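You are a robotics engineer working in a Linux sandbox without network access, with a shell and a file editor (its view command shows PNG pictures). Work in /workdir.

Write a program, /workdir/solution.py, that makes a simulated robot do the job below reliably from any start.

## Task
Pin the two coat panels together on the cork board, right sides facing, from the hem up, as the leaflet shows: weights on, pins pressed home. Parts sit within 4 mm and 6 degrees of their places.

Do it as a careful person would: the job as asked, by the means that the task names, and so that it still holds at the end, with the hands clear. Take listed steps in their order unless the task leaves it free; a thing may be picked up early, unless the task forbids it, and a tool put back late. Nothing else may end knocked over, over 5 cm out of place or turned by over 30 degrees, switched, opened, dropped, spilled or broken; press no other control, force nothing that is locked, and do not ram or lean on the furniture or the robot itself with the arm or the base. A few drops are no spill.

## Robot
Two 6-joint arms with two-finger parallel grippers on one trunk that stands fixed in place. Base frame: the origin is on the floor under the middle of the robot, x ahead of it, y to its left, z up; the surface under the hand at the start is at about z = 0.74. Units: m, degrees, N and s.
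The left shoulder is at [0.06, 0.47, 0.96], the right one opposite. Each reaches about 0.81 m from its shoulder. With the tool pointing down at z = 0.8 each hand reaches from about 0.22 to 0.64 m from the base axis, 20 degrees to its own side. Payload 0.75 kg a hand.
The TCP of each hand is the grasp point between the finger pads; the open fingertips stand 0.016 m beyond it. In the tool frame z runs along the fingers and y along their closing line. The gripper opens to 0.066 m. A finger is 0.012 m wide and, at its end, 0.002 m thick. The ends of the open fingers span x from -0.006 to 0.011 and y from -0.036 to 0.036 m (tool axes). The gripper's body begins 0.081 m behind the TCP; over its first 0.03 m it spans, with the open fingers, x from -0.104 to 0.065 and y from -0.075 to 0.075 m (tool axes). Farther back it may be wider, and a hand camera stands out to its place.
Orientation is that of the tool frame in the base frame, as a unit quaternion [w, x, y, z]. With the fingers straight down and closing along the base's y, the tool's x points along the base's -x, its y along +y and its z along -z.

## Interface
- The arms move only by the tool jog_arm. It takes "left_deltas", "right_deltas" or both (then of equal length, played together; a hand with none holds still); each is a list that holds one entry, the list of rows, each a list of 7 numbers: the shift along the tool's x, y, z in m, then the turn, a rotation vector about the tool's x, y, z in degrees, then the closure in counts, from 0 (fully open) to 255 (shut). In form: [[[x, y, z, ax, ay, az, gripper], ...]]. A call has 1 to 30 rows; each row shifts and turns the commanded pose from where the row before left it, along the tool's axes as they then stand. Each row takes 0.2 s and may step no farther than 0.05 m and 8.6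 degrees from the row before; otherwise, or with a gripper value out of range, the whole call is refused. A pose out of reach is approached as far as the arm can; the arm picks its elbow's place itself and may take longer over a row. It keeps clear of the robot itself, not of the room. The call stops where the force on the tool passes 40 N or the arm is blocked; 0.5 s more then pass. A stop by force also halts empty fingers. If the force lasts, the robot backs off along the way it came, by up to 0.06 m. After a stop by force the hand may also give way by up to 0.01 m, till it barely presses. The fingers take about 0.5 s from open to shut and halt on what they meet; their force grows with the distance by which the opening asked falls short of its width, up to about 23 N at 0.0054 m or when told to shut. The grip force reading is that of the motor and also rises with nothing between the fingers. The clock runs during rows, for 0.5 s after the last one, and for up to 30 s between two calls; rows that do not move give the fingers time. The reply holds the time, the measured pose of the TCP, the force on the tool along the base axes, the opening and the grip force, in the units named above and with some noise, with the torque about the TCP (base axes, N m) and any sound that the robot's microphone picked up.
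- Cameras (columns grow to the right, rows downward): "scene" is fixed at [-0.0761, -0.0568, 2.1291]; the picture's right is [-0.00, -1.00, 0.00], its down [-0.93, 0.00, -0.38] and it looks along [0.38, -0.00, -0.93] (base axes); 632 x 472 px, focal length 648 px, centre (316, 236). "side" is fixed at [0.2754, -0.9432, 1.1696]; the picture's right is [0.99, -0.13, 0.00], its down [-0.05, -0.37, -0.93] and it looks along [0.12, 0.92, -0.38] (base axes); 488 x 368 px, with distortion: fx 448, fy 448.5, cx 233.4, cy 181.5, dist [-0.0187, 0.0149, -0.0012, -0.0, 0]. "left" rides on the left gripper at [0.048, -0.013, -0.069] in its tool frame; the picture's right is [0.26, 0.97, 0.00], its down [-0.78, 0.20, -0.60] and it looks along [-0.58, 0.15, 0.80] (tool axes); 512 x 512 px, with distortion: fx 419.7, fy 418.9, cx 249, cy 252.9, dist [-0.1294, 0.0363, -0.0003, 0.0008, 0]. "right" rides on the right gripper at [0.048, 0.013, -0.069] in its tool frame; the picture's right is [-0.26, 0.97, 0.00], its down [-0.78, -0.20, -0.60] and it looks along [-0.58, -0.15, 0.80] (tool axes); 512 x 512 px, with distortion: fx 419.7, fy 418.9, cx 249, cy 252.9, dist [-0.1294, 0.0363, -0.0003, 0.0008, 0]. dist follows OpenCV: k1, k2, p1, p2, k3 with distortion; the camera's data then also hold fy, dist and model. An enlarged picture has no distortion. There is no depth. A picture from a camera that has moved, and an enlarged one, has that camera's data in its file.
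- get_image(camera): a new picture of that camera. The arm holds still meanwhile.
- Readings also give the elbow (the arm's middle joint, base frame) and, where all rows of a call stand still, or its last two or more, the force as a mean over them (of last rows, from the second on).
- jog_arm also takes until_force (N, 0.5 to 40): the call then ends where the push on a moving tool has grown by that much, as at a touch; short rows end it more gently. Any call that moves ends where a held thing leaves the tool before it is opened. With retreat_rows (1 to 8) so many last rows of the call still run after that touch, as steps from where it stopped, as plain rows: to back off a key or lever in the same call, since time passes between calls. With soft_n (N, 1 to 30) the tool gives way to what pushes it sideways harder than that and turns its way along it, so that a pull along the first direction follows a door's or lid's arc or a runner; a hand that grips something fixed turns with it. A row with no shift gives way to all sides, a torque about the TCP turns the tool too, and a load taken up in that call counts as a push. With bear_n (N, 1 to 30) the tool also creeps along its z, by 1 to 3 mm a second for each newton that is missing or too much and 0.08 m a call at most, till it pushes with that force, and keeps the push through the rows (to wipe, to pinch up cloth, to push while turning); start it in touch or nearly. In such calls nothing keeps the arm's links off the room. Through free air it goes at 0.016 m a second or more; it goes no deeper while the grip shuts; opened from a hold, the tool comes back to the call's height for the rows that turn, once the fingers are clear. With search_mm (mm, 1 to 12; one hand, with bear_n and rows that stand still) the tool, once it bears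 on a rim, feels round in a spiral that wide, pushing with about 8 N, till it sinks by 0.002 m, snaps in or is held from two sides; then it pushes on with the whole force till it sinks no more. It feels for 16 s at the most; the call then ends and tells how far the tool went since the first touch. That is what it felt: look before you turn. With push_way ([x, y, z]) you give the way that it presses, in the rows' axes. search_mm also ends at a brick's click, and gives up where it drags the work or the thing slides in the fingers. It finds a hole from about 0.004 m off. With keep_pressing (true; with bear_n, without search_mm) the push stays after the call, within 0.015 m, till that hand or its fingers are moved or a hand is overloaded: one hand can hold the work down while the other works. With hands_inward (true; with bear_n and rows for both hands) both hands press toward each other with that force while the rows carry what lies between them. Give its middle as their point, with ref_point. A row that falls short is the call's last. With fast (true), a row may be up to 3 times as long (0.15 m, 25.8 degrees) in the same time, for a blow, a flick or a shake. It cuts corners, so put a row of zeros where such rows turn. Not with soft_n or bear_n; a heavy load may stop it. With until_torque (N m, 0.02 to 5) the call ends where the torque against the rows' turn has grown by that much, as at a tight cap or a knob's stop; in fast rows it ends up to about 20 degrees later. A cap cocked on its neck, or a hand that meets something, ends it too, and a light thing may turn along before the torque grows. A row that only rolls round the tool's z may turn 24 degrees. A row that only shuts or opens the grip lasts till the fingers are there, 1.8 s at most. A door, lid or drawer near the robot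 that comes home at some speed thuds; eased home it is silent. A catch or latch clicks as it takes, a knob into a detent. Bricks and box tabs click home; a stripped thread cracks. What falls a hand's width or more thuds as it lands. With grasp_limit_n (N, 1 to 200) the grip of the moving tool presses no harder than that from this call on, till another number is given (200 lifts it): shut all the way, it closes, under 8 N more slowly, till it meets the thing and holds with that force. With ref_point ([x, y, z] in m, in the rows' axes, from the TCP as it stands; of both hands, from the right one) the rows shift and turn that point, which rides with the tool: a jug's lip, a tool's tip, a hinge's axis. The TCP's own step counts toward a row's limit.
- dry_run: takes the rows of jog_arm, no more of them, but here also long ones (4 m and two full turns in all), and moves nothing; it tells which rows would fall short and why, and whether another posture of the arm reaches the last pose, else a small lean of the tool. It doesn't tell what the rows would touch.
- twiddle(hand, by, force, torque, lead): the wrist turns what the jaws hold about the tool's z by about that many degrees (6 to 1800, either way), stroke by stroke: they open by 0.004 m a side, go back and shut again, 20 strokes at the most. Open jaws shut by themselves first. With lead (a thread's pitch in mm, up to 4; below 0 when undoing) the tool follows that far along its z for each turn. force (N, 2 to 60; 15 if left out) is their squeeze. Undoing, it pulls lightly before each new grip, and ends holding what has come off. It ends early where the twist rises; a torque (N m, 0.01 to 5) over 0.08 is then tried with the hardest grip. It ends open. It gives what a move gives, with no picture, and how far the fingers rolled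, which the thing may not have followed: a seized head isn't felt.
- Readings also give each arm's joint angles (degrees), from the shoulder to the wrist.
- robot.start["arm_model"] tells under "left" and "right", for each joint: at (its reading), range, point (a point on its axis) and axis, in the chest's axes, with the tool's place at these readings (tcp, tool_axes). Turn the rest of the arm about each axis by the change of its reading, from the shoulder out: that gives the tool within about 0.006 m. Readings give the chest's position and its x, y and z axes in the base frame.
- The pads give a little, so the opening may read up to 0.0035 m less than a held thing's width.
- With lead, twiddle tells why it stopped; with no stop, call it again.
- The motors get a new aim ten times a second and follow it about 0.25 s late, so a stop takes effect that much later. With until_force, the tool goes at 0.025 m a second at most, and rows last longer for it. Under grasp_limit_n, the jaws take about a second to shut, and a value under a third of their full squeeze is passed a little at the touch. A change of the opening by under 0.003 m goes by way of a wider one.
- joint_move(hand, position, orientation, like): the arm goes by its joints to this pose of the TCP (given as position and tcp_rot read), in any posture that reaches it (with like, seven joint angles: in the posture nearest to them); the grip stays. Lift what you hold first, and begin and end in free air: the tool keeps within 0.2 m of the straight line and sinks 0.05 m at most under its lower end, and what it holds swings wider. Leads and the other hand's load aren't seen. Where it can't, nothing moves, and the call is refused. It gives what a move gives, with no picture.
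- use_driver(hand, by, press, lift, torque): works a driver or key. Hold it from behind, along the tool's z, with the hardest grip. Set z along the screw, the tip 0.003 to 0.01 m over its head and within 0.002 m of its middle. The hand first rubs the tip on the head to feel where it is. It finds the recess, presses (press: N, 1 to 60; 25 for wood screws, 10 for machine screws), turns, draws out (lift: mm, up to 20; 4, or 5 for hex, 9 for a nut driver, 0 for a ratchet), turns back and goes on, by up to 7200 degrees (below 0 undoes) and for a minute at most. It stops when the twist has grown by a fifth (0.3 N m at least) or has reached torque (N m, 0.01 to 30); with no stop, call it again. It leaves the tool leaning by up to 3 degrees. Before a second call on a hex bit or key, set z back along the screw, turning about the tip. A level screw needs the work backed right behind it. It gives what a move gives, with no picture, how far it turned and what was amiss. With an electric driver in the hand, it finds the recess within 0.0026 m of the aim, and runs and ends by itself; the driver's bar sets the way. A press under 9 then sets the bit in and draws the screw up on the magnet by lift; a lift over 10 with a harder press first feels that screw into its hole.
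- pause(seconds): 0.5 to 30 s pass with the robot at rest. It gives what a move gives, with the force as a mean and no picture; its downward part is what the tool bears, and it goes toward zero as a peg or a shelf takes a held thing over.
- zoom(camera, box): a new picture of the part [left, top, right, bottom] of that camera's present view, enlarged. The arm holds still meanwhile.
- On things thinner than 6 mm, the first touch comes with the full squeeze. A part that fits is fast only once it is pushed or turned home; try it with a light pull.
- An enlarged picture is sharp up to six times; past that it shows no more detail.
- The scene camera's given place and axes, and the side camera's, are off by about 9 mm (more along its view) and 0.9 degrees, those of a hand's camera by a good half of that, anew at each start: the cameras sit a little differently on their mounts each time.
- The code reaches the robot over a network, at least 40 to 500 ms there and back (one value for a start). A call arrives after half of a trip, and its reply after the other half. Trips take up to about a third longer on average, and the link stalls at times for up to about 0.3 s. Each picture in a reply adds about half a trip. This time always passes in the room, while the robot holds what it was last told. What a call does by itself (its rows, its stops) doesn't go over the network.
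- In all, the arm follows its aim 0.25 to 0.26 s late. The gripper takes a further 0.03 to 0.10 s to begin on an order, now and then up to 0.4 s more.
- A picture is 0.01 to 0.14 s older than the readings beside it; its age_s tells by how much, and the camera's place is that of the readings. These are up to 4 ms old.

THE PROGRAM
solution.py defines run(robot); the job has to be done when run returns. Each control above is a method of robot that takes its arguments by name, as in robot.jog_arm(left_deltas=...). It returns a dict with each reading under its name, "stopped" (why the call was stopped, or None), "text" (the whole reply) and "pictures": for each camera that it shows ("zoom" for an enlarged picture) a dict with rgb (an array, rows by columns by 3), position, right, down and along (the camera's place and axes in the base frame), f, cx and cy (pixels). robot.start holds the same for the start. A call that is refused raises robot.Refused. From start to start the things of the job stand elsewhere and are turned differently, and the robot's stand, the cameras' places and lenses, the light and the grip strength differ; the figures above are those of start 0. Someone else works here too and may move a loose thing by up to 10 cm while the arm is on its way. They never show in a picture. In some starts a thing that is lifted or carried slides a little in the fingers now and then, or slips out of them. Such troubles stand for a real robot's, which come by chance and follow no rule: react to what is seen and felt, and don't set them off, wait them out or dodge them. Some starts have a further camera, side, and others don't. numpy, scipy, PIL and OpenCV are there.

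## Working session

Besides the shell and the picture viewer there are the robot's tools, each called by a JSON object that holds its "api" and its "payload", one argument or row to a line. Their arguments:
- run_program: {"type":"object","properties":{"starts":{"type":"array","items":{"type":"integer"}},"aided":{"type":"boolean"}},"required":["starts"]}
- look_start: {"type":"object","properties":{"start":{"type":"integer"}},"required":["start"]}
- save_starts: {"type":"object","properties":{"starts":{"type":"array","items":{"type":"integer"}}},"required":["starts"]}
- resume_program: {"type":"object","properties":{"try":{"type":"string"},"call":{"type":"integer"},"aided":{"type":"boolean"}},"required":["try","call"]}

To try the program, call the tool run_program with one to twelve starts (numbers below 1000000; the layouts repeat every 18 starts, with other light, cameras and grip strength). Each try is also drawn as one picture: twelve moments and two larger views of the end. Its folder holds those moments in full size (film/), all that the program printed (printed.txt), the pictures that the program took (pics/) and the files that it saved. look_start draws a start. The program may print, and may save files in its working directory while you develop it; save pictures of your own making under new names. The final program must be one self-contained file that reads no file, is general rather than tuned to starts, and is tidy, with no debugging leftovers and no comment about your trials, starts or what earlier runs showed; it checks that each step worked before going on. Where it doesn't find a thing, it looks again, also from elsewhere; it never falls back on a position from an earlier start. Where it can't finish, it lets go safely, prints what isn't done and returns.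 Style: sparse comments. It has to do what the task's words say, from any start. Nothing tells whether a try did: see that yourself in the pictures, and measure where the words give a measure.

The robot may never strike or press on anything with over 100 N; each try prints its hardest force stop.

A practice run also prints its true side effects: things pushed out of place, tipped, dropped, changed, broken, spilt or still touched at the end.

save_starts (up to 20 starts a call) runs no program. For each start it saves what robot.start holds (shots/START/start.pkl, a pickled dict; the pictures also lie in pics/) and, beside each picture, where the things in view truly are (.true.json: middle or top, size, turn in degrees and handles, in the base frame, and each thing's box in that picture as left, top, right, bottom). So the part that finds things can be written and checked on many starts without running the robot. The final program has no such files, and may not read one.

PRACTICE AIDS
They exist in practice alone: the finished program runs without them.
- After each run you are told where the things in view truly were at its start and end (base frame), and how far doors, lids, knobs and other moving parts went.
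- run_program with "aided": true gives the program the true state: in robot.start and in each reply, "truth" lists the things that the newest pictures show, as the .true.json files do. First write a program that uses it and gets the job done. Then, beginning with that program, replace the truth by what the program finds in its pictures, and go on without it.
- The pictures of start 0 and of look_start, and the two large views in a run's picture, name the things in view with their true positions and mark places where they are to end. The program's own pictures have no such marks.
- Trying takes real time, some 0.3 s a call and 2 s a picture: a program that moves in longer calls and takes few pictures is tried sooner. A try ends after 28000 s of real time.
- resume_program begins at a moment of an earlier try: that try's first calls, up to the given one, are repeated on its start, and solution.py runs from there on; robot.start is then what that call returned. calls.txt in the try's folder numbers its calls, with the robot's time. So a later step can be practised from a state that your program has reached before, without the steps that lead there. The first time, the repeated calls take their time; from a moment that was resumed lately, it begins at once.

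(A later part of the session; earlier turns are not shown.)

```bash
cd /workdir && cat src/a_geom.py src/b_kit.py src/c_arm.py
```

```text
"""Pins two coat panels together on the cork board, following the leaflet."""
from contextlib import suppress
from functools import cached_property, partial
from itertools import product

import cv2
import numpy as np
from scipy import ndimage
from scipy.optimize import linprog
from scipy.spatial.transform import Rotation

X, Y, Z = np.eye(3)
DOWN = np.diag([-1.0, 1.0, -1.0])


# ---------------------------------------------------------------- geometry

def mm(*values):
    return np.array(values, float) / 1000


def norm(v):
    return np.linalg.norm(v, axis=-1)


def unit(v):
    return v / np.maximum(norm(v), 1e-12)[..., None]


def wrap(degrees):
    return (degrees + 180) % 360 - 180


def heading(v):
    return np.degrees(np.arctan2(v[1], v[0]))


def angle(a, b):
    return np.degrees(np.arccos(np.clip(unit(a) @ unit(b), -1, 1)))


def spin(vector):
    return cv2.Rodrigues(np.array(vector, float))[0]


def turn_of(matrix):
    return Rotation.from_matrix(matrix[:3, :3]).as_rotvec()


def rot(axis, degrees):
    return spin(np.radians(degrees) * axis)


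def swing(a, b):
    """The shortest rotation that takes direction a to direction b."""
    return rot(unit(np.cross(a, b)), angle(a, b))


def frame(position=(0, 0, 0), rotation=np.eye(3)):
    pose = np.eye(4)
    pose[:3, :3], pose[:3, 3] = rotation, position
    return pose


def inv(pose):
    return frame(-pose[:3, :3].T @ pose[:3, 3], pose[:3, :3].T)


def apply(pose, points):
    return np.asarray(points, float) @ pose[:3, :3].T + pose[:3, 3]


def shifted(pose, by):
    return frame(pose[:3, 3] + by, pose[:3, :3])


def twisted(pose, twist):
    return frame(pose[:3, 3] + twist[:3], spin(twist[3:]) @ pose[:3, :3])


def twist_between(a, b):
    return np.r_[b[:3, 3] - a[:3, 3], turn_of(b[:3, :3] @ a[:3, :3].T)]


def placing(point, at, rotation):
    """The pose with this rotation that puts its own point at a given place."""
    return frame(at - rotation @ point, rotation)


def lean(yaw, tilt=0):
    """Tool axes with the fingers tilted from the vertical toward the heading yaw."""
    return rot(Z, yaw) @ rot(Y, -tilt) @ DOWN


def lift(points, z=0.0):
    points = np.asarray(points, float)
    return np.concatenate([points[..., :2], np.broadcast_to(z, points.shape[:-1])[..., None]], -1)


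def crossing(eye, point, other_eye, other_point):
    """The place on one line of sight that comes nearest to another."""
    ray, other = unit(point - eye), unit(other_point - other_eye)
    parallax = np.cross(other, ray)
    return point + ray * (parallax @ np.cross(other, other_point - point)) / (parallax @ parallax + 0.03)


def cheapest(options, what):
    """The option with the lowest finite cost, which comes first in each."""
    best = min(options, key=lambda option: option[0], default=(np.inf,))
    if not np.isfinite(best[0]):
        raise Failure(f"there is no way to {what}")
    log('   cheapest', what, best[0])  # DBG
    return best[1:]


def ranked(options):
    return sorted((option for option in options if np.isfinite(option[0])), key=lambda option: option[0])


def rectangle(x0, x1, y0, y1):
    return np.array([[x0, y0], [x1, y0], [x1, y1], [x0, y1]], float)


def walk(polygon, step):
    """Points along an anticlockwise polygon, with their outward normals."""
    edges = np.roll(polygon, -1, 0) - polygon
    ends = np.cumsum(norm(edges))
    s = np.arange(step / 2, ends[-1], step)
    i = np.searchsorted(ends, s)
    along = unit(edges)[i]
    points = polygon[i] + edges[i] - along * (ends[i] - s)[:, None]
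    return lift(points), lift(np.c_[along[:, 1], -along[:, 0]])


def outside(polygon, points):
    """Signed distance of points from a polygon, positive outside."""
    contour = (polygon * 1000).astype(np.float32)
    return np.array([-cv2.pointPolygonTest(contour, (float(p[0] * 1000), float(p[1] * 1000)), True)
                     for p in np.atleast_2d(points)]) / 1000


# ---------------------------------------------------------------- pictures

class View:
    """A picture with its lens; pose is the best estimate of where the camera was."""

    def __init__(self, picture, gains=np.ones(3)):
        self.rgb = np.minimum(picture["rgb"] * gains, 255 * gains.min()).astype(np.float32)
        self.soft = blur(self.rgb, 0.8)
        self.size = np.array(self.rgb.shape[1::-1])
        self.f = np.array([picture["f"], picture.get("fy", picture["f"])], float)
        self.c = np.array([picture["cx"], picture["cy"]], float) - 0.5
        self.dist = np.array(picture.get("dist", np.zeros(5)), float)
        u, _, vt = np.linalg.svd(np.c_[picture["right"], picture["down"], picture["along"]])
        self.given = frame(picture["position"], u @ vt)
        self.pose = self.given
        self.hidden = []
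        self.grains = {}

    def bend(self, xy):
        k1, k2, p1, p2, k3 = self.dist
        x, y = xy[..., 0], xy[..., 1]
        r2 = np.minimum(x * x + y * y, 1.5)
        k = 1 + r2 * (k1 + r2 * (k2 + r2 * k3))
        return np.stack([x * k + 2 * p1 * x * y + p2 * (r2 + 2 * x * x),
                         y * k + p1 * (r2 + 2 * y * y) + 2 * p2 * x * y], -1)

    def project(self, points, pose=None):
        local = apply(inv(self.pose if pose is None else pose), points)
        xy = np.clip(local[..., :2] / np.maximum(local[..., 2:], 1e-6), -4, 4)
        return (self.bend(xy) if self.dist.any() else xy) * self.f + self.c

    def rays(self, pixels):
        seen = xy = (np.asarray(pixels, float) - self.c) / self.f
        for _ in range(8 if self.dist.any() else 0):
            xy = xy + seen - self.bend(xy)
        return unit(lift(xy, 1.0)) @ self.pose[:3, :3].T

    def ground(self, pixels, z):
        rays, eye = self.rays(pixels), self.pose[:3, 3]
        return eye + rays * ((z - eye[2]) / rays[..., 2:])

    def shows(self, pixels, margin=2):
        return ((pixels >= margin) & (pixels <= self.size - 1 - margin)).all(-1)

    @cached_property
    def mask(self):
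        mask = np.ones(self.rgb.shape[:2], np.float32)
        for piece in self.hidden:
            cv2.fillConvexPoly(mask, cv2.convexHull(self.project(piece).round().astype(np.int32)), 0)
        return cv2.erode(mask, np.ones((7, 7)))

    def clear(self, pixels):
        """Whether pixels lie in the picture and are not covered by the robot."""
        return self.shows(pixels) & (sample(self.mask, pixels) > 0.5)

    def grain(self, sigma):
        level = max(round(3 * np.log2(sigma)), -1)
        if level not in self.grains:
            self.grains[level] = grain(self.rgb, 2 ** (level / 3))
        return self.grains[level]

    def pixel_size(self, points):
        return norm(points - self.pose[:3, 3]) / self.f[0]


def zoom_box(view, pixels, least):
    low, high = pixels.min(0), pixels.max(0)
    size = view.size * np.clip(((high - low) / view.size).max(), least / view.size[0], 0.98)
    corner = np.clip((low + high - size) / 2, 0, view.size - size)
    return [*corner, *(corner + size)]


def sample(image, pixels):
    flat = np.asarray(pixels, np.float32).reshape(-1, pixels.shape[-2], 2)
    values = cv2.remap(image, flat, None, cv2.INTER_LINEAR, borderMode=cv2.BORDER_REPLICATE)
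    return values.reshape(pixels.shape[:-1] + image.shape[2:])


def blur(image, sigma):
    return cv2.GaussianBlur(image, (0, 0), sigma)


def greenness(rgb):
    return (rgb[..., 1] - rgb[..., 0]) / (rgb[..., 1] + rgb[..., 0] + 10)


def greenest(rgb):
    """The colour of the greenest large patch of a picture."""
    colours = blur(np.asarray(rgb, np.float32), 2)[::4, ::4]
    green = greenness(colours)
    return np.median(colours[green > np.percentile(green, 98) - 0.035], 0)


def grain(rgb, sigma):
    """The direction of edges as a double-angle vector, whose length nears 1 where they are clear."""
    level = np.log(blur(rgb, sigma) + 30)
    a, b = (cv2.Sobel(level, -1, *order) * sigma / 8 for order in ((1, 0), (0, 1)))
    power = (a * a + b * b).sum(2, keepdims=True)
    return np.dstack([(a * a - b * b).sum(2), 2 * (a * b).sum(2)]) / (power + 0.04 * np.sqrt(power) + 2e-4)


def doubled(directions):
    a, b = np.moveaxis(unit(directions), -1, 0)
    return np.stack([a * a - b * b, 2 * a * b], -1).astype(np.float32)


def peaks(profiles):
    """Sub-sample place and height of the maximum of each row."""
    i = profiles[:, 1:-1].argmax(1) + 1
    a, b, c = (profiles[np.arange(len(i)), i + k] for k in (-1, 0, 1))
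    return i + np.clip((a - c) / (2 * np.minimum(a - 2 * b + c, -1e-9)), -1, 1), b


def fit(residuals, x, sigma, centre=0.0, rounds=6, scale=2.0):
    """Robust Gauss-Newton with a Gaussian prior. Returns the fit, its residuals and covariance."""
    x, sigma = np.array(x, float), np.asarray(sigma, float)
    for k in range(rounds):
        r = residuals(x)
        jacobian = np.array([(residuals(x + step * 1e-4) - r) / 1e-4 for step in np.diag(sigma)]).T
        width = max(scale, 3 * np.median(abs(r))) if len(r) and k < rounds - 2 else scale
        weighted = jacobian.T / (1 + (r / width) ** 2)
        covariance = np.linalg.inv(weighted @ jacobian + np.eye(len(x)))
        x = x - sigma * (covariance @ (weighted @ r + (x - centre) / sigma))
    return x, residuals(x), covariance * np.outer(sigma, sigma)


# ---------------------------------------------------------------- the kit
# The working frame lies on the mat's middle, x from hem to neck. The board's frame lies on its
# cork; a panel's frame is the board's once the panel is in place, at half its thickness.

MAT_ABOVE_FLOOR, TABLE, CORK, THICK = 0.749, -0.009, 0.016, 0.002
MAT, MAT_COLOUR = rectangle(-0.18, 0.18, -0.44, 0.44), np.array([72.5, 85, 72.5])
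WORK_AREA = MAT[0] - 0.05, MAT[2] + (0.08, 0.06)
WIDER_AREA = MAT[0] - (0.15, 0.17), MAT[2] + 0.17
LEAFLET = rectangle(0.21, 0.6, -0.21, 0.33)
GRID = 0.02
BLOCK, BLOCK_TOP = rectangle(-0.13, 0.11, -0.3755, -0.2955), 0.015
RESTS, REST_TOP = [rectangle(x - 0.006, x + 0.006, *y) for x in (-0.075, 0.075)
                   for y in ((-0.225, -0.155), (0.178, 0.245))], 0.014
STAGES = mm((0, -200), (0, -160), (-130, -190), (-135, -130), (-30, -130), (0, -250), (0, 160), (-135, 135))
BOARD = rectangle(-0.165, 0.165, -0.095, 0.095)
RAIL, RAIL_TOP = rectangle(-0.1465, -0.1405, -0.07, 0.07), 0.008
STOPS, STOP_RADIUS = mm((-112, -63.3), (68, -43)), 0.003
HOLES = np.c_[np.linspace(-0.1258, 0.1122, 9),
              mm(-50.7, -46.2, -41.6, -36.7, -31.5, -27.8, -27.7, -30.1, -26.2), np.zeros(9)]
HOLE_RADIUS = 0.00208
DOTS = HOLES * X - 0.0826 * Y
RINGS = mm((-114.8, 25.2, 0), (-51.8, 16.2, 0))
PIN_COLOURS = ["red", "white", "white", "white", "red", "white", "white", "white", "red"]

HEM_BAND, GYRATION = -0.132, 0.085
SEAM_EDGE = [(-140, -64.2), (-120, -60.8), (-66, -52.4), (-8, -42.5), (8, -40.2), (21, -38.8),
             (34, -38), (45, -38.1), (66, -39.3), (83, -41.2), (93, -41.3), (101, -40.4),
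             (109, -38.4), (116, -35.6), (123, -32), (128.3, -28.5), (133.3, -24.5), (146, -11.8)]
WIDE = mm(*SEAM_EDGE, (146, 2), (128, 6), (120, 14), (118, 30), (79, 25.6), (46, 20.6), (33, 20.8),
          (16.6, 22.8), (-8.4, 28.2), (-51.6, 40), (-89, 50.8), (-140, 66.2))
NARROW = mm(*SEAM_EDGE, (146, 8.1), (125, 4.3), (103.4, -2.1), (91, -3.9), (81, -4.5), (61, -4.3),
            (48, -3.3), (23, -3.1), (-7, -3.9), (-46.6, -5.9), (-140, -11.7))


def circle(centre, radius, count=12):
    a = np.arange(count) * 2 * np.pi / count
    return np.asarray(centre)[:2] + radius * np.c_[np.cos(a), np.sin(a)]


def rims(centres, radius, count):
    """Points on circles, with normals toward their middles."""
    points = np.concatenate([lift(circle(c, radius, count)) for c in centres])
    return points, np.tile(-lift(circle((0, 0), 1, count)), (len(centres), 1))


class Failure(Exception):
    """A step that could not be done."""


class Surprise(Failure):
    """A thing that lies otherwise than it seemed from afar."""


class Miss(Failure):
    """A pin that did not enter its hole."""


# ---------------------------------------------------------------- arms

UPPER_ARM, FOREARM, HAND, CRANK = 0.30595, 0.2999, 0.1997, 11.25
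LOW = np.array([-170, -95, 20, -170, -100, -172.0])
HIGH = np.array([170, 69.5, 160, 170, 123, 172.0])
SLOW_STEP = np.array([4, 2, 3, 7, 7, 7])
RUN_UP = np.array([0.2, 0.5, 0.2, 0.6, 0.6, 0.6])
STIFFNESS = np.array([4.6, 4.6, 4.6, 0.8, 0.8, 0.8])
FULL_OPENING = 0.0661
TIP = mm(3.5, 0, 16.3)
TIP_CORNERS = mm((-1.5, 0, 16.3), (8.5, 0, 16.3))
FINGER_END = np.array([corner + back * np.array([spread, 0, -1]) + side * (0.0015 + 0.29 * back) * Y
                       for corner, spread in zip(TIP_CORNERS, (-0.22, 0.22))
                       for back in np.arange(0, 0.005, 0.0003) for side in (-1, 1)]
                      + [point + side * 0.0015 * Y for point in np.linspace(*TIP_CORNERS, 30) for side in (-1, 1)])
BENCH_EDGE, BENCH_TOP = 0.135, -0.12


def chain(q):
    """Tool pose, joint places and joint axes, seen from the shoulder."""
    waist = rot(Z, q[0])
    elbow = waist @ rot(Y, q[1] + CRANK)[:, 2] * UPPER_ARM
    forearm = waist @ rot(Y, q[1] + q[2]) @ rot(Z, q[3])
    wrist = elbow + forearm[:, 2] * FOREARM
    tool = forearm @ rot(Y, q[4]) @ rot(Z, q[5])
    places = np.array([np.zeros(3), np.zeros(3), elbow, wrist, wrist, wrist])
    axes = np.array([Z, waist[:, 1], waist[:, 1], forearm[:, 2], forearm[:, 1], tool[:, 2]])
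    return frame(wrist + tool[:, 2] * HAND, tool), places, axes


def jacobian(q, point=np.zeros(3)):
    pose, places, axes = chain(q)
    return pose, np.r_[np.cross(axes, apply(pose, point) - places).T, axes.T]


def joints_near(q, pose, rounds=5, damping=0.004):
    """Damped inverse kinematics, which keeps the wrist calm where its axes line up."""
    weights = np.array([1, 1, 1, 0.1, 0.1, 0.1])
    for _ in range(rounds):
        at, j = jacobian(q)
        j = j * weights[:, None]
        error = twist_between(at, pose) * weights
        q = q + np.degrees(np.linalg.solve(j.T @ j + damping ** 2 * np.eye(6), j.T @ error))
    return q


def postures(pose):
    """The elbow-up joint angles within range that give this pose."""
    wrist = pose[:3, 3] - pose[:3, 2] * HAND
    d = norm(wrist)
    if not 0.1 < d < UPPER_ARM + FOREARM:
        return []
    bend = np.degrees(np.arccos((d * d - UPPER_ARM ** 2 - FOREARM ** 2) / (2 * UPPER_ARM * FOREARM)))
    upper = angle(wrist, Z) - np.degrees(np.arccos((d * d + UPPER_ARM ** 2 - FOREARM ** 2) / (2 * d * UPPER_ARM)))
    m = (rot(Z, heading(wrist)) @ rot(Y, upper + bend)).T @ pose[:3, :3]
    q = np.array([heading(wrist), upper - CRANK, bend + CRANK,
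                  heading(m[:, 2]), angle(m[:, 2], Z), heading((-m[2, 0], m[2, 1]))])
    flipped = wrap(q * (1, 1, 1, 1, -1, 1) + (0, 0, 0, 180, 0, 180))
    return [p for p in (q, flipped) if (p > LOW).all() and (p < HIGH).all()]


def strain(q):
    """Grows toward the joints' limits and toward a stretched arm."""
    room = np.minimum(q - LOW, HIGH - q)
    if room.min() < 0:
        return np.inf
    tight = np.maximum(1 - room / (20, 8, 20, 20, 15, 15), 0)
    return 2 * tight @ tight + 1 / (room.min() + 0.01) + (q[3] / 120) ** 2 + (q[5] / 400) ** 2


def hand_points(opening):
    """Points on the outside of the fingers, and on the rest of the hand."""
    backs = mm(0, 3, 6, 10, 14, 19, 24, 30, 38, 48, 60, 70)
    fingers = [(x, side * (opening / 2 + y), 0.0163 - back)
               for back, bulge in zip(backs, np.interp(backs, mm(10, 19), mm(0, 1.5))) for side in (-1, 1)
               for x in 0.0035 + (0.005 + 0.26 * back + bulge) * np.arange(-1, 2)
               for y in (0.02 * back, min(0.0015 + 0.29 * back + bulge, 0.021))]
    camera = [(x, y, z) for x, z in mm((55, -64), (60, -71), (65, -78)) for y in mm(-24, -12, 0, 12, 24)]
    rail = [(x, y, z) for x in mm(-24, 24) for y in np.linspace(-0.075, 0.075, 11) for z in mm(-72, -100)]
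    mount = [(x, y, z) for x, z in mm((-65, -110), (-85, -102), (-102, -95), (-107, -106), (-112, -117), (-100, -135))
             for y in mm(-23, -12, 0, 12, 23)]
    wrist = [(x, y, z) for x in mm(-30, 30) for y in mm(-35, 35) for z in mm(-130, -170, -220)]
    return np.array(fingers), np.array(camera + rail + mount + wrist)


def reaching(point, rotation, depth, back=0.003):
    """The tool pose with the fingers' ends at a point, their lowest corner depth below it."""
    pose = placing(TIP - back * Z, point, rotation)
    return shifted(pose, Z * (point[2] - depth - apply(pose, TIP_CORNERS)[:, 2].min()))


class Rig:
    """The robot and its newest readings."""

    def __init__(self, robot):
        self.robot = robot
        self.reading = robot.start
        self.snaps = 0
        self.mat_colours = {}

    def call(self, control, **arguments):
        reply = getattr(self.robot, control)(**arguments)
        if "clock" in reply:
            self.reading = reply
        heard = "".join(line for line in reply["text"].splitlines() if line.startswith("heard"))
        self.snaps += ("snap" in heard) - ("pop" in heard)
        return reply

    def picture(self, camera, box=None):
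        """A picture, balanced by the colour that the mat had in the camera's first ones."""
        colours = self.mat_colours.setdefault(camera, [])
        if box is None:
            picture = self.call("get_image", camera=camera)["pictures"][camera]
            colours.append(greenest(picture["rgb"]))
        else:
            picture = self.call("zoom", camera=camera, box=[int(round(v)) for v in box])["pictures"]["zoom"]
        return View(picture, MAT_COLOUR / np.maximum(np.median(colours[:9], 0), 1))


class Arm:
    """One arm, with its own calibration and with its joints' sag and friction compensated."""

    # stand (shift, turn), joint zeros, camera mount (shift, turn)
    DOUBT = np.r_[0.025, 0.025, 0.004, [0.004] * 3, 0.03, 0.015, 0.015, [0.05] * 3, [0.007] * 3, [0.007] * 3]

    def __init__(self, rig, name):
        self.rig, self.name = rig, name
        self.side = 1 if name == "left" else -1
        self.signs = np.array([-self.side, 1, 1, -self.side, 1, -self.side])
        start = rig.robot.start
        self.shoulder = frame(np.add(start["chest position"], start["arm_model"][name]["point"][1]))
        self.stand = self.shoulder
        self.lens = View(start["pictures"][name])
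        self.mount = inv(self.read_pose()) @ inv(self.shoulder) @ self.lens.given
        self.gaze = self.mount[:3, :3] @ unit(np.array([0, -0.3, 1]))
        self.learnt = np.zeros((2, 6))
        self.aim = self.read_pose()
        self.closure = 0
        self.load, self.berth = np.zeros((0, 3)), None
        self.bias, self.skew = np.zeros(3), np.zeros(3)
        self.cached = None, None
        self.forget()

    def forget(self):
        self.errors, self.spread, self.fixes = np.zeros(18), np.diag(self.DOUBT ** 2), []

    def read(self, what):
        return self.rig.reading[f"{self.name}_{what}"]

    def read_pose(self):
        rotation = Rotation.from_quat(np.roll(self.read("tcp_rot"), -1)).as_matrix()
        return inv(self.shoulder) @ frame(self.read("position"), rotation)

    @property
    def q(self):
        if self.cached[0] is not self.rig.reading:
            rounded = np.delete(self.read("joint angles"), 2) * self.signs
            self.cached = self.rig.reading, joints_near(rounded, self.read_pose(), 1, 0.08)
        return self.cached[1]

    @property
    def opening(self):
        return self.read("opening")

    @property
    def gripping(self):
        return self.opening > FULL_OPENING * (1 - self.closure / 255) + 0.002

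    @property
    def pose(self):
        return self.pose_at(self.q)

    @property
    def base(self):
        return twisted(self.stand, self.errors[:6])

    def pose_at(self, q, errors=None):
        errors = self.errors if errors is None else errors
        return twisted(self.stand, errors[:6]) @ chain(q + np.degrees(errors[6:12]))[0] @ frame(self.skew)

    def camera_at(self, q, errors=None):
        errors = self.errors if errors is None else errors
        return self.pose_at(q, errors) @ shifted(twisted(self.mount, errors[12:]), -self.skew)

    def from_shoulder(self, pose):
        return inv(self.base) @ pose @ frame(-self.skew)

    def bearing(self, point):
        return heading(point - self.stand[:3, 3])

    def solve(self, pose, near=None):
        """Joint angles for a pose, or None if it is out of reach."""
        options = [q - np.degrees(self.errors[6:12]) for q in postures(self.from_shoulder(pose))]
        if near is None:
            return min(options, key=lambda q: abs(q[3]) + 0.3 * abs(q[5]), default=None)
        return min(options, key=lambda q: norm(q - near), default=None)

    def follow(self, q, pose):
        zeros = np.degrees(self.errors[6:12])
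        return joints_near(q + zeros, self.from_shoulder(pose)) - zeros

    def access(self, pose, rise):
        """Strain of a straight approach to a pose, and the posture it starts from."""
        best = np.inf, None
        for q in postures(self.from_shoulder(pose)):
            q = q - np.degrees(self.errors[6:12])
            if abs(q[3]) < 125:
                above = self.follow(q, shifted(pose, rise))
                miss = twist_between(self.pose_at(above), shifted(pose, rise))
                cost = max(strain(q), strain(above)) + (abs(above - q).max() / 30) ** 2
                if norm(miss[:3]) < 0.003 and norm(miss[3:]) < 0.05 and cost < best[0]:
                    best = cost, above
        return best

    def line(self, q, goal, step):
        """Joint angles along the straight line from posture q to a pose."""
        start = self.pose_at(q)
        twist = twist_between(start, goal)
        count = int(max(norm(twist[:3]) / step, norm(twist[3:]) / min(0.1, 8 * step))) + 1
        path = []
        for k in range(1, count + 1):
            q = self.follow(q, twisted(start, twist * k / count))
            path.append(q)
        return path

    def photo(self, around=None, least=90):
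        """A picture from the hand, enlarged on the given points if there are any."""
        box = None
        if around is not None:
            box = zoom_box(self.lens, self.lens.project(around, self.camera_at(self.q)), least)
        view = self.rig.picture(self.name, box)
        q = joints_near(self.q, inv(self.shoulder) @ view.given @ inv(self.mount), 1, 0.08)
        self.cached = self.rig.reading, q
        view.pose, view.hidden = self.camera_at(q), self.silhouettes()[:2]
        return view

    def silhouettes(self):
        """Corners of convex pieces that cover the fingers, the hand and the arm."""
        q, pose = self.q, self.pose
        fingers, rest = hand_points(self.opening)
        pieces = [fingers[side * fingers[:, 1] >= 0] for side in (-1, 1)]
        pieces += [rest[:15], rest[15:59], rest[59:89], rest[89:]]
        joints = apply(self.base, chain(q + np.degrees(self.errors[6:12]))[1])
        ball = 0.055 * np.r_[np.eye(3), -np.eye(3)]
        return [apply(pose, p) for p in pieces] + [np.r_[joints[i] + ball, joints[i + 1] + ball] for i in (1, 2)]

    def calibrate(self, q, seen, covariance):
        """Takes in one sighting of the hand camera's true pose."""
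        floor = np.diag([0.00015] * 3 + [0.0005] * 3) ** 2
        self.fixes.append((q, seen, np.linalg.inv(np.linalg.cholesky(covariance + floor))))

        def residuals(errors):
            return np.concatenate([w @ twist_between(self.camera_at(at, errors), pose) for at, pose, w in self.fixes])

        self.errors, misfit, self.spread = fit(residuals, self.errors, self.DOUBT, rounds=4, scale=4)
        return misfit

    def doubt_at(self, q):
        """How far off the calibration may be in this posture, in m."""
        pose = self.camera_at(q)
        j = np.array([twist_between(pose, self.camera_at(q, self.errors + e * 1e-5)) for e in np.eye(18)]).T
        j = j * 1e5 * np.array([1, 1, 1, 0.1, 0.1, 0.1])[:, None]
        return np.sqrt(np.trace(j @ self.spread @ j.T))

    def lead(self, q, way):
        """What to add to the joints' aim so that they come to rest at q, moving this way."""
        pose, places, axes = chain(q)
        lever = (np.cross(pose[:3, 3] - 0.15 * pose[:3, 2] - places, -Z) * axes).sum(1)
        sag = lever * (0, 0, 0, 11, 11, 0)
        rising = np.array([0.18, 0.9 - 2.3 * lever[1], 0.28, 0.2, 0.23, 0.28]) + self.learnt[0]
        falling = np.array([-0.18, -0.45 - 4.85 * lever[1], -0.7, -0.2, -0.27, -0.28]) + self.learnt[1]
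        return (rising + falling) / 2 + way * (rising - falling) / 2 - sag

    def learn(self, goal, way, moved, gain):
        miss = np.clip(goal - self.q, -0.8, 0.8) * (abs(goal - self.q)[:3].max() < 1.5)
        if abs(goal[4]) < 15:
            miss[[3, 5]] = 0
        for row, sign in enumerate((1, -1)):
            self.learnt[row] += gain * miss * ((way * sign > 0.9) & moved)
        self.learnt = np.clip(self.learnt, -1.2, 1.2)

    def drive(self, aim, like):
        pose = self.shoulder @ aim
        try:
            if not self.rig.call("joint_move", hand=self.name, position=pose[:3, 3].tolist(),
                                 orientation=np.roll(Rotation.from_matrix(pose[:3, :3]).as_quat(), 1).tolist(),
                                 like=np.insert(like * self.signs, 2, 0).tolist())["stopped"]:
                self.aim = aim
                return
            log('   at', self.q, 'to', like, self.read('force'))  # DBG
            self.aim = self.read_pose()
        except self.rig.robot.Refused:
            pass
        start, end = joints_near(self.q, self.aim), joints_near(like, aim)
        arrived = self.send(np.linspace(start, end, 2 + int((abs(end - start) / SLOW_STEP).max()))[1:])
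        if not arrived or norm((self.read_pose() - aim)[:3, 3]) > 0.06:
            raise Failure(f"the {self.name} arm was stopped")

    def jump(self, q):
        """A move by the joints, through free air."""
        before = self.q
        way = np.tanh(10 * (q - before))
        aim = np.clip(q + self.lead(q, way), LOW - 2, HIGH + 0.3)
        self.drive(chain(aim)[0], aim)
        self.learn(q, way, abs(q - before) > 4, 0.2)

    def rest(self):
        """Unloads the joints' friction, so that the arm does not creep on."""
        self.send([self.q + self.lead(self.q, 0)])

    def poise(self, pose):
        """Comes to a pose with the joints that take the tool down already bearing that way."""
        q = self.follow(self.q, pose)
        step = self.follow(q, shifted(pose, -0.005 * Z)) - q
        way, needed = np.where(step < 0, -1, 1), abs(step) > 0.025
        back, there = q - way * RUN_UP + self.lead(q, -way), q + self.lead(q, way)
        above = there - way * RUN_UP * np.eye(6)[1]
        self.send([back, back, (back + above) / 2, above, above, (above + there) / 2, there,
                   q + self.lead(q, way * needed)])
        return way * needed

    def sink(self, poses, forces, way):
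        """Goes on down through poses, leaning on the tool with a vertical force at each."""
        aims, q = [], self.q
        for pose, force in zip(poses, forces):
            q = self.follow(q, pose)
            aims.append(q + self.lead(q, way) - jacobian(q, TIP)[1][2] * force / STIFFNESS)
        return self.send(aims + aims[-1:])

    def send(self, aims):
        """Plays aims for the joints as rows; tells whether they all ran."""
        rows = []
        for before, aim in zip([self.q, *aims], aims):
            start = self.aim
            twist = twist_between(start, chain(np.clip(aim, LOW - 2, HIGH + 0.3))[0])
            count = int(max(norm(twist[:3]) / 0.048, norm(twist[3:]) / 0.145, abs(aim - before)[3] / SLOW_STEP[3])) + 1
            for part in range(1, count + 1):
                pose = twisted(start, twist * part / count)
                step = inv(self.aim) @ pose
                rows.append([*step[:3, 3].tolist(), *np.degrees(turn_of(step)).tolist(), self.closure])
                self.aim = pose
        return self.play(rows)

    def play(self, rows):
        for first in range(0, len(rows), 30):
            if self.rig.call("jog_arm", **{f"{self.name}_deltas": [rows[first:first + 30]]})["stopped"]:
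                self.aim = self.read_pose()
                return False
        return True

    def glide(self, *goals, step=0.012, free=True):
        """Straight moves through poses, ending with the joints' friction unloaded."""
        aims, q, way = [], self.q, np.zeros(6)
        for goal in goals:
            path = self.line(q, goal, step)
            for ahead in path:
                turned = np.clip((ahead - q) * len(path) / 0.04, -1, 1) ** 3
                if len(path) > 1 and abs(turned - way)[:3].max() > 0.7:
                    aims.append(q + self.lead(q, 0.9 * turned))
                q, way = ahead, turned
                aims.append(q + self.lead(q, way))
        done = self.send(aims + [aims[-1], q + self.lead(q, 0)])
        if done and free:
            self.learn(q, way, True, 0.25)
        return done

    def grip(self, opening, rows=1):
        shares = np.linspace(self.opening, np.clip(opening, 0, FULL_OPENING), rows + 1)[1:] / FULL_OPENING
        closures = [round(255 * (1 - share)) for share in np.clip(shares, 0, 1).tolist()]
        if closures[-1] != self.closure:
            self.closure = closures[-1]
            self.play([[0] * 6 + [closure] for closure in closures])
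        return self.opening

    def release(self, slack):
        self.grip(self.opening + slack, 4)
        self.load, self.berth = self.load[:0], None
```

```bash
cd /workdir && cat src/d_vision.py src/e_room.py
```

```text
# ---------------------------------------------------------------- seeing

TEXEL = 0.0005
DRAWS = np.r_[np.zeros((1, 6)), np.random.default_rng(0).normal(size=(400, 6)) * np.linspace(0.2, 1.2, 400)[:, None]]
ON_TABLE = np.array([0.02, 0.02, 1e-5, 1e-5, 1e-5, 0.2])


def plane(low, high, step, z):
    xs, ys = (np.arange(a, b + step / 2, step) for a, b in zip(low[:2], high[:2]))
    return lift(np.stack(np.meshgrid(xs, ys, indexing="ij"), -1), z)


def mosaic(views, points):
    """The colours of a raster of points as the views show them, and where any does."""
    total, weight = np.zeros(points.shape, np.float32), np.zeros(points.shape[:2], np.float32)
    step = norm(points[0, 1] - points[0, 0])
    for view in views:
        rows, columns = np.nonzero(view.shows(view.project(points[::8, ::8]), -30))
        if len(rows):
            part = tuple(slice(max(8 * i.min() - 8, 0), 8 * i.max() + 9) for i in (rows, columns))
            pixels = view.project(points[part])
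            w = np.clip(np.minimum(pixels, view.size - 1 - pixels).min(-1), 0, 40) * view.clear(pixels)
            smooth = blur(view.rgb, max(0.3, 0.4 * step / view.pixel_size(points[part]).min()))
            total[part] += sample(smooth, pixels) * w[..., None]
            weight[part] += w
    return total / np.maximum(weight, 1e-6)[..., None], weight > 0


def excerpt(views, spot, half, step=0.0004):
    """One small view of a spot, pieced together from enlarged pictures of the same camera."""
    pose = views[0].pose
    local = apply(inv(pose), spot)
    rgb, seen = mosaic(views, apply(pose, plane(local - half, local + half, step, local[2]).transpose(1, 0, 2)))
    cx, cy = (half - local[:2]) / step + 0.5
    view = View(dict(zip(("right", "down", "along", "position"), pose[:3].T), rgb=rgb, f=local[2] / step, cx=cx, cy=cy))
    view.mask = seen.astype(np.float32)
    return view


def detail(rgb, mask, limit):
    """Fine contrast, free of lighting, within a mask."""
    mask = cv2.erode(mask.astype(np.uint8), np.ones((5, 5))).astype(np.float32)
    level = np.log(rgb.mean(2) + 8) * mask
    fine, coarse = (blur(level, s) / (blur(mask, s) + 1e-4) for s in (0.8, 4))
    return np.clip(fine - coarse, -limit, limit) * mask, mask


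class Pattern:
    """A flat texture whose patches can be found again in pictures."""

    def __init__(self, texture, cells, green):
        self.texture, self.green = texture, green
        self.cells = np.array([(i, j) for i in cells[0] for j in cells[1]])
        self.places = lift(self.cells * TEXEL)

    def match(self, view, pose, reach, least=0.45, half=16):
        """The patches that were found, and their pixels."""
        world = apply(pose, lift(self.cells * TEXEL))
        steepness = np.maximum(unit(view.pose[:3, 3] - world)[:, 2], 1e-3)
        chosen = np.nonzero(view.clear(view.project(world)) & (view.pixel_size(world) / steepness < 0.0016))[0]
        found, places, r = [], [], int(reach / TEXEL)
        if len(chosen):
            low, high = self.cells[chosen].min(0) - r - half, self.cells[chosen].max(0) + r + half
            rgb, mask = mosaic([view], apply(pose, plane(low * TEXEL, high * TEXEL, TEXEL, 0)))
            if self.green:
                mask &= greenness(blur(rgb, 1.5)) > 0.025
            image, mask = detail(rgb, mask, 0.06 if self.green else 0.25)
            for k in chosen:
                (i, j), (a, b) = self.cells[k] - low, self.cells[k] + np.array(self.texture.shape) // 2
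                if mask[i - half:i + half, j - half:j + half].mean() < 0.75:
                    continue
                score = cv2.matchTemplate(image[i - r - half:i + r + half + 1, j - r - half:j + r + half + 1],
                                          self.texture[a - half:a + half + 1, b - half:b + half + 1],
                                          cv2.TM_CCOEFF_NORMED)
                u, v = np.unravel_index(score.argmax(), score.shape)
                if score[u, v] > least and 0 < min(u, v) and max(u, v) < 2 * r:
                    found.append(k)
                    places.append(self.cells[k] - r + peaks(np.array([score[:, v], score[u]]))[0])
        return np.array(found, int), view.project(apply(pose, lift(np.reshape(places, (-1, 2)) * TEXEL)))


def grid_pattern():
    n, (a, b) = round(GRID / TEXEL), np.round(MAT[2] / TEXEL).astype(int)
    lines = np.zeros((2 * a + 1, 2 * b + 1), np.float32)
    lines[n:-n:n, n:-n] = lines[n:-n, n:-n:n] = 1
    return Pattern(blur(lines, 1) - blur(lines, 4), (range(n - a, a, n), range(n - b, b, n)), True)


def cork_pattern(views, board):
    rgb, seen = mosaic(views, apply(board, plane(BOARD[0], BOARD[2], TEXEL, 0)))
    return Pattern(detail(rgb, seen, 0.25)[0], (range(-260, 313, 38), range(-170, 171, 34)), False)


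def camera_from(sightings, guess, prior, sigma):
    """A camera's pose from (view, points, pixels); also the inlier count and covariance."""
    def residuals(x):
        return np.concatenate([(v.project(p, twisted(prior, x)) - px).ravel() for v, p, px in sightings]) / 0.4

    x, misfit, covariance = fit(residuals, twist_between(prior, guess), sigma)
    return twisted(prior, x), int((norm(misfit.reshape(-1, 2)) < 3).sum()), covariance


def consistent(view, points, pixels):
    """Which matches on one plane agree with each other."""
    if len(points) < 8:
        return np.zeros(len(points), bool)
    seen = view.ground(pixels, points[0, 2])
    inliers = cv2.findHomography(points[:, :2] * 1000, seen[:, :2] * 1000, cv2.RANSAC, 1.0)[1]
    return np.zeros(len(points), bool) if inliers is None else inliers.ravel() > 0


def find_shape(likeness, points, polygon, yaws, border=0.008):
    """Best (score, pose) of a polygon on a raster that is 1 on the thing and 0 off it."""
    step = norm(points[0, 1] - points[0, 0])
    n = int((norm(polygon).max() + border) / step) + 2
    padded = cv2.copyMakeBorder(likeness.astype(np.float32), n, n, n, n, cv2.BORDER_CONSTANT, value=0)
    best = -1, None
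    for yaw in yaws:
        shape = np.zeros((2 * n + 1, 2 * n + 1), np.float32)
        corners = (polygon @ rot(Z, yaw)[:2, :2].T / step + n)[:, ::-1]
        cv2.fillPoly(shape, [np.round(corners * 16).astype(np.int32)], 1, shift=4)
        ring = cv2.dilate(shape, np.ones((3, 3)), iterations=int(border / step)) - shape
        score = cv2.matchTemplate(padded, shape / shape.sum() - 0.6 * ring / ring.sum(), cv2.TM_CCORR)
        at = np.unravel_index(score.argmax(), score.shape)
        if score[at] > best[0]:
            best = score[at], frame(points[at], rot(Z, yaw))
    return best


def edges(view, points, normals, tangents, reach):
    """Going outward across an outline: the first clear edge's pixel, its normal, and if there is one."""
    middle = view.project(points)
    along = view.project(points + tangents) - middle
    across = unit(np.c_[along[:, 1], -along[:, 0]])
    scale = ((view.project(points + 1e-4 * normals) - middle) * across).sum(1) / 1e-4
    across *= np.sign(scale)[:, None]
    span = np.maximum(abs(scale) * reach, 2.5)
    steps = np.arange(-np.ceil(span.max()) - 2, np.ceil(span.max()) + 2.1, 0.5)
    lines = middle[:, None] + across[:, None] * steps[:, None]
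    colours = np.mean([sample(view.soft, lines + k * along[:, None]) for k in np.linspace(-1, 1, 7)], 0)
    strength = norm(np.gradient(colours, axis=1)) * 2 / (colours.mean(2) + 40)
    strength[abs(steps) > span[:, None] + 1] = 0
    inner = strength[:, 1:-1]
    crest = (inner >= strength[:, :-2]) & (inner > strength[:, 2:]) & (abs(steps[1:-1]) <= span[:, None])
    crest &= inner > np.maximum(0.4 * (inner * crest).max(1, keepdims=True), 0.035)
    first = crest.argmax(1)
    offset = steps[first] + 0.5 * peaks(strength[np.arange(len(first))[:, None], first[:, None] + np.arange(3)])[0]
    pixels = middle + across * offset[:, None]
    return pixels, across, crest.any(1) & view.clear(pixels)


def trace(views, outline, pose, sigma, reaches, prior=None):
    """Fits a thing's outline to the edges in the views, with doubts sigma along its own axes.

    Returns the pose and the share of the visible outline that fits.
    """
    prior = pose if prior is None else prior
    x = twist_between(np.eye(4), inv(prior) @ pose)
    for reach in reaches:
        found, visible = [], 0
        for view in views:
            points, normals, tangents, slack = outline(apply(inv(pose), view.pose[:3, 3]), reach, pose)
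            keep = view.clear(view.project(apply(pose, points)))
            if keep.sum() > 2:
                world, turn = apply(pose, points[keep]), pose[:3, :3].T
                pixels, across, good = edges(view, world, normals[keep] @ turn, tangents[keep] @ turn, reach)
                noise = np.hypot(0.3, slack[keep] / view.pixel_size(world))
                found.append((view, points[keep][good], pixels[good], (across / noise[:, None])[good]))
                visible += keep.sum()
        if sum(len(f[1]) for f in found) < 8:
            return pose, 0.0

        def residuals(t):
            at = prior @ twisted(np.eye(4), t)
            return np.concatenate([((v.project(apply(at, p)) - px) * n).sum(1) for v, p, px, n in found])

        x, misfit, _ = fit(residuals, x, sigma, rounds=5)
        pose, share = prior @ twisted(np.eye(4), x), (abs(misfit) < 2.5).sum() / visible
    return pose, share


def retrace(views, outline, guess, sigma, enough=0.8):
    """Traces ever more widely, then from beginnings round the guess, till the outline fits: (pose, share)."""
    spread = np.minimum(sigma, np.repeat([0.002, 0.02], 3))
    beginnings = [(guess, mm(6, 3, 1.5, 1)[skip:]) for skip in (2, 1, 0)]
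    beginnings += [(guess @ twisted(np.eye(4), draw * spread), mm(2.4, 1.5, 1)) for draw in DRAWS[-16:]]
    found = []
    for pose, reaches in beginnings:
        pose, share = trace(views, outline, pose, sigma, reaches, guess)
        strayed = norm(twist_between(np.eye(4), inv(guess) @ pose) / sigma)
        found.append((share - 0.02 * strayed, pose))
        if found[-1][0] > enough:
            break
    return trace(views, outline, max(found, key=lambda f: f[0])[1], sigma, mm(1), guess)


def find_hole(view, mouth):
    """How far a hole seems to lie from its place, across the line of sight; None if it is not clear."""
    rim, inward = rims([np.zeros(3)], HOLE_RADIUS, 24)
    outline = rim, inward, 0.0002 * np.cross(Z, inward), np.full(len(rim), 0.0001)
    places = mouth + plane(mm(-4, -4), mm(4, 4), 0.00015, 0).reshape(-1, 1, 3) @ view.pose[:3, :3].T
    along = doubled(view.project(mouth + rim + outline[2]) - view.project(mouth + rim))
    edged = -np.tensordot(sample(view.grain(0.0002 / view.pixel_size(mouth)), view.project(places + rim)), along) / len(rim)
    within, around = (np.log(sample(view.soft, view.project(places + k * rim))[..., 2] + 30).mean(1) for k in (0.6, 1.5))
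    place = places[np.argmax(edged + around - within), 0]
    hole, share = trace([view], lambda *_: outline, frame(place), np.repeat([0.001, 1e-5], 3), mm(0.8, 0.4))
    ray = unit(mouth - view.pose[:3, 3])
    log('   hole', share, np.cross(ray, np.cross(hole[:3, 3] - mouth, ray)) * 1000)  # DBG
    return np.cross(ray, np.cross(hole[:3, 3] - mouth, ray)) if share > 0.6 else None


def board_outline(eye, reach, pose):
    points, normals = walk(BOARD, 0.008)
    slack = np.where(((eye - points) * normals).sum(1) > 0, 0.002, 0.0004)
    if reach < 0.0045:
        dots, inward = rims(DOTS, 0.0049, 12)
        points, normals, slack = np.r_[points, dots], np.r_[normals, -inward], np.r_[slack, [0.00015] * len(dots)]
    return points, normals, np.cross(Z, normals) * np.clip(4 * slack, 0, 0.003)[:, None], slack


class Panel:
    def __init__(self, name, polygon, face_down):
        self.name, self.polygon, self.face_down = name, polygon, face_down
        self.seat = frame(Z * THICK * (face_down + 0.5))
        self.pose = None
        self.cover = None
        moments = cv2.moments((polygon * 1000).astype(np.float32))
        self.centre = mm(moments["m10"], moments["m01"], 0) / moments["m00"]

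    def outline(self, eye, reach, pose):
        points, normals = walk(self.polygon, 0.004)
        top = np.sign(eye[2]) * THICK / 2
        wall = np.clip((unit(eye - points) * normals).sum(1), 0, 1)
        points[:, 2] = np.where(wall > 0, 0, top)
        slack = 0.00025 + wall * THICK / 2
        if reach < 0.0025:
            rim, inward = rims(HOLES, HOLE_RADIUS, 12)
            points, normals = np.r_[points, lift(rim, top)], np.r_[normals, inward]
            slack = np.r_[slack, [0.0001] * len(rim)]
        keep = np.ones(len(points), bool)
        if self.cover is not None and self.cover.pose is not None:
            keep = outside(self.cover.polygon, apply(inv(self.cover.pose) @ pose, points)) > reach + 0.001
        tangents = np.cross(Z, normals) * np.where(slack > 0.0002, 0.0018, 0.0003)[:, None]
        return points[keep], normals[keep], tangents[keep], slack[keep]

    def corners(self, margin=0.0):
        points, normals = walk(self.polygon, 0.01)
        return apply(self.pose, points + margin * normals)

    def sides(self, x):
        """Where the two long edges are at this distance along the panel."""
        return np.array([np.interp(x, *edge.T) for edge in
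                         (self.polygon[:len(SEAM_EDGE)], self.polygon[len(SEAM_EDGE):][::-1])])

    def boxes(self):
        cuts = np.linspace(self.polygon[:, 0].min(), self.polygon[:, 0].max(), 9)
        return [box(self.pose, (a, min(self.sides(a)[0], self.sides(b)[0]), -THICK / 2),
                    (b, max(self.sides(a)[1], self.sides(b)[1]), THICK / 2)) for a, b in zip(cuts, cuts[1:])]

    def grasps(self, side, depth):
        """Ways to hold the panel by its edges from one side: (cost, place, width, tool pose)."""
        flip = np.eye(3) if side > 0 else rot(X, 180)
        for x in np.arange(-0.08, 0.061, 0.02):
            edges = self.sides(x)
            slopes = np.degrees(np.arctan((self.sides(x + 0.005) - self.sides(x - 0.005)) / 0.01))
            if np.ptp(edges) < FULL_OPENING - 0.006:
                for turn in (0, 180):
                    for tilt in (-36, -20, 0, 20, 32, 42, 50):
                        rotation = lean(side * slopes.mean() + turn, tilt)
                        tool = frame(rotation=flip) @ reaching(flip @ (x, edges.mean(), 0), rotation, depth)
                        cost = ((x - self.centre[0]) / 0.06) ** 2 + (np.ptp(slopes) / 15) ** 2 + (tilt / 60) ** 2
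                        yield cost, x, np.ptp(edges), tool


class Overhead:
    """The fixed camera, set against the mat."""

    def __init__(self, rig):
        self.rig = rig
        self.lens = View(rig.robot.start["pictures"]["scene"])
        self.grid = grid_pattern()
        self.arms = []

    def picture(self, box=None):
        view = self.rig.picture("scene", box)
        view.pose = self.lens.pose
        view.hidden = [piece for arm in self.arms for piece in arm.silhouettes()]
        return view

    def look(self, points, times=5.0):
        """Enlarged pictures that together show all the points."""
        pixels = self.lens.project(np.reshape(points, (-1, 3)))
        pixels, size = pixels[self.lens.shows(pixels)], self.lens.size / times - 8

        def strips(part, axis):
            if not len(part):
                return []
            along = part[:, axis] - part[:, axis].min()
            index = (along * (along.max() // size[axis] + 1) / (along.max() + 1e-6)).astype(int)
            return [part[index == k] for k in np.unique(index)]

        tiles = min(([tile for strip in strips(pixels, a) for tile in strips(strip, 1 - a)] for a in (0, 1)), key=len)
        return [self.picture(zoom_box(self.lens, np.r_[tile - 4, tile + 4], self.lens.size[0] / 6)) for tile in tiles]

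    def find_mat(self):
        """Sets the camera against the mat; returns the mat's pose in the base frame and close views."""
        view = self.rig.picture("scene")
        points = plane((0.05, -0.85), (1.0, 0.85), 0.005, MAT_ABOVE_FLOOR)
        green = (greenness(mosaic([view], points)[0]) > 0.04).astype(np.uint8)
        green = cv2.morphologyEx(cv2.morphologyEx(green, cv2.MORPH_OPEN, np.ones((3, 3))),
                                 cv2.MORPH_CLOSE, np.ones((9, 9)))
        score, mat = find_shape(green, points, MAT, np.arange(-30, 30.1, 1), 0.016)
        if score < 0.3:
            raise Failure("the mat is not in sight")
        rim, normals = walk(MAT, 0.008)
        outline = rim, -normals, 0.003 * np.cross(Z, normals), np.full(len(rim), 0.002)
        view.soft = np.dstack([100 + 1000 * np.clip(greenness(view.soft), 0.01, 0.065)] * 3)
        sloping = trace([view], lambda *_: outline, mat, [0.02] * 6, (0.02, 0.01, 0.006))[0]
        self.lens.pose = prior = inv(sloping) @ view.given
        views, grid = self.look(plane(*WORK_AREA, 0.005, 0), 4.0), self.grid
        for reach in (0.008, 0.004, 0.002):
            matches = [(v, *grid.match(v, np.eye(4), reach, 0.35, 18)) for v in views]
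            self.lens.pose, count, _ = camera_from([(v, grid.places[k], px) for v, k, px in matches],
                                                   self.lens.pose, prior, [0.02] * 6)
            for v in views:
                v.pose = self.lens.pose
        found = np.concatenate([k for _, k, _ in matches])
        log('mat', count, len(found), show(inv(prior) @ self.lens.pose))  # DBG
        if count < max(80, 0.75 * len(found)):
            raise Failure("the mat's grid is not clear")
        # The printed lines are not quite evenly spaced.
        off = np.concatenate([v.ground(px, 0) for v, _, px in matches]) - grid.places[found]
        for axis in (0, 1):
            for line in np.unique(grid.cells[:, axis]):
                on = (grid.cells[found, axis] == line) & (norm(off) < 0.001)
                if on.sum() > 2:
                    grid.places[grid.cells[:, axis] == line, axis] += np.median(off[on, axis])
        mat = view.given @ inv(self.lens.pose)
        return frame(lift(mat[:3, 3], MAT_ABOVE_FLOOR), rot(Z, heading(mat[:, 0]))), views


def find_board(views):
    points = plane(MAT[0] - 0.12, MAT[2] + 0.12, 0.004, CORK)
    rgb = mosaic(views, points)[0]
    cork = (greenness(rgb) < -0.09) & (rgb[..., 2] < 0.8 * rgb[..., 1])
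    return find_shape(cork, points, BOARD, np.arange(-60, 61, 2))[1]


def find_panel(views, panel):
    """Rough poses of a panel, either way up, best first."""
    coarse = plane(*WORK_AREA, 0.003, CORK)
    rgb = mosaic(views, coarse)[0]
    white = np.percentile(rgb[(abs(coarse[..., :2]) < MAT[2]).all(-1)], 98.5, axis=0)
    options = []
    for flip, colour in zip((np.eye(3), rot(X, 180)), (drab, pale) if panel.face_down else (pale, drab)):
        cloth = np.maximum(panel.polygon, (HEM_BAND if colour is pale else -1, -1)) @ flip[:2, :2]
        pose = find_shape(colour(rgb / white), coarse, cloth, np.arange(0, 360, 3))[1]
        corners = apply(pose, lift(cloth))
        fine = plane(corners.min(0) - 0.03, corners.max(0) + 0.03, 0.001, CORK)
        score, pose = find_shape(colour(blur(mosaic(views, fine)[0], 1) / white), fine, cloth,
                                 heading(pose[:, 0]) + np.arange(-3, 3.1, 0.5), 0.004)
        options.append((-score, pose @ frame(rotation=flip)))
    return [pose for _, pose in ranked(options)]


def pale(rgb):
    return np.clip((rgb[..., 2] - 0.6) / 0.25, 0, 1)


def drab(rgb):
    return (abs(greenness(rgb) + 0.03) < 0.05) & (rgb[..., 1] > 0.3) & (rgb[..., 2] < 0.62)


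# ---------------------------------------------------------------- obstacles

def box(pose, low, high, rounding=0.0):
    low, high = np.array(low, float), np.array(high, float)
    return inv(pose @ frame((low + high) / 2)), (high - low) / 2 - rounding, rounding


def slab(pose, polygon, top, bottom=-0.1):
    return box(pose, [*polygon.min(0)[:2], bottom], [*polygon.max(0)[:2], top])


class Room:
    """Rounded boxes to keep clear of."""

    def __init__(self, boxes):
        self.poses, self.halves, self.roundings = (np.array(part) for part in zip(*boxes))

    def gaps(self, points):
        beyond = abs(np.einsum("bij,pj->pbi", self.poses[:, :3, :3], points) + self.poses[:, :3, 3]) - self.halves
        return (norm(np.maximum(beyond, 0)) + np.minimum(beyond.max(-1), 0) - self.roundings).min(1)

    def gap(self, points):
        return self.gaps(points).min()

    def cast(self, points, ways):
        """How far rays go before they meet a box."""
        local = np.einsum("bij,pj->pbi", self.poses[:, :3, :3], points) + self.poses[:, :3, 3]
        way = np.einsum("bij,pj->pbi", self.poses[:, :3, :3], np.atleast_2d(ways)) + 1e-9
        size = (self.halves + self.roundings[:, None]) * np.sign(way)
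        enter, leave = np.maximum((-size - local) / way, 0).max(-1), ((size - local) / way).min(-1)
        return np.where(enter < leave, enter, np.inf).min(1)

    def floor(self, points):
        """The height of what lies under each point."""
        return np.maximum(0.05 - self.cast(lift(points, 0.05), -Z), TABLE)

    def resting(self, panel, pose):
        """The pose that a panel takes when it sinks on what is under it."""
        x = np.arange(-0.138, 0.145, 0.005)
        inside = np.concatenate([np.c_[x, np.array([k, 1 - k]) @ panel.sides(x)] for k in (0.08, 0.36, 0.64, 0.92)])
        points, middle = apply(pose, lift(inside)), apply(pose, panel.centre)
        a, b, height = linprog(Z, -lift(points - middle, 1.0), -self.floor(points), bounds=(-0.5, 0.5)).x
        normal = unit(np.array([-a, -b, 1])) * np.sign(pose[2, 2])
        return placing(panel.centre, lift(middle, height + THICK / 2), swing(pose[:3, 2], normal) @ pose[:3, :3])


def furniture(board, stand):
    here = np.eye(4)
    boxes = [slab(here, 3 * MAT, TABLE), slab(here, MAT, 0), slab(here, BLOCK, BLOCK_TOP),
             slab(here, LEAFLET, 0.28), slab(here, rectangle(0.22, 0.6, 0.3, 0.8), 0.1),
             slab(stand, rectangle(-0.5, BENCH_EDGE, -2, 2), BENCH_TOP, -1),
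             slab(board, BOARD, 0), slab(board, RAIL, RAIL_TOP)]
    boxes += [slab(here, rest, REST_TOP) for rest in RESTS]
    return boxes + [slab(board, circle(stop, STOP_RADIUS), RAIL_TOP) for stop in STOPS]


def crowding(room, pose, opening, rise=0.03 * Z):
    """Grows as the hand comes near things on its way to a pose; infinite if it would hit them."""
    fingers, body = (apply(pose, points) for points in hand_points(opening))
    above = fingers[:, 2] - fingers[:, 2].min()
    near = room.gaps(fingers)
    wanted = np.minimum(0.004, above + 0.0005)
    way = min(room.gap(fingers + unit(rise) * up) for up in (0.004, 0.009, 0.016))
    lack = max((wanted - near).max(), 0.003 - way, (0.012 - room.gap(np.r_[body, body + rise])) / 3, 0)
    return np.inf if lack > 0.0037 or near.min() < -0.0006 else (lack / 0.0018) ** 2
```

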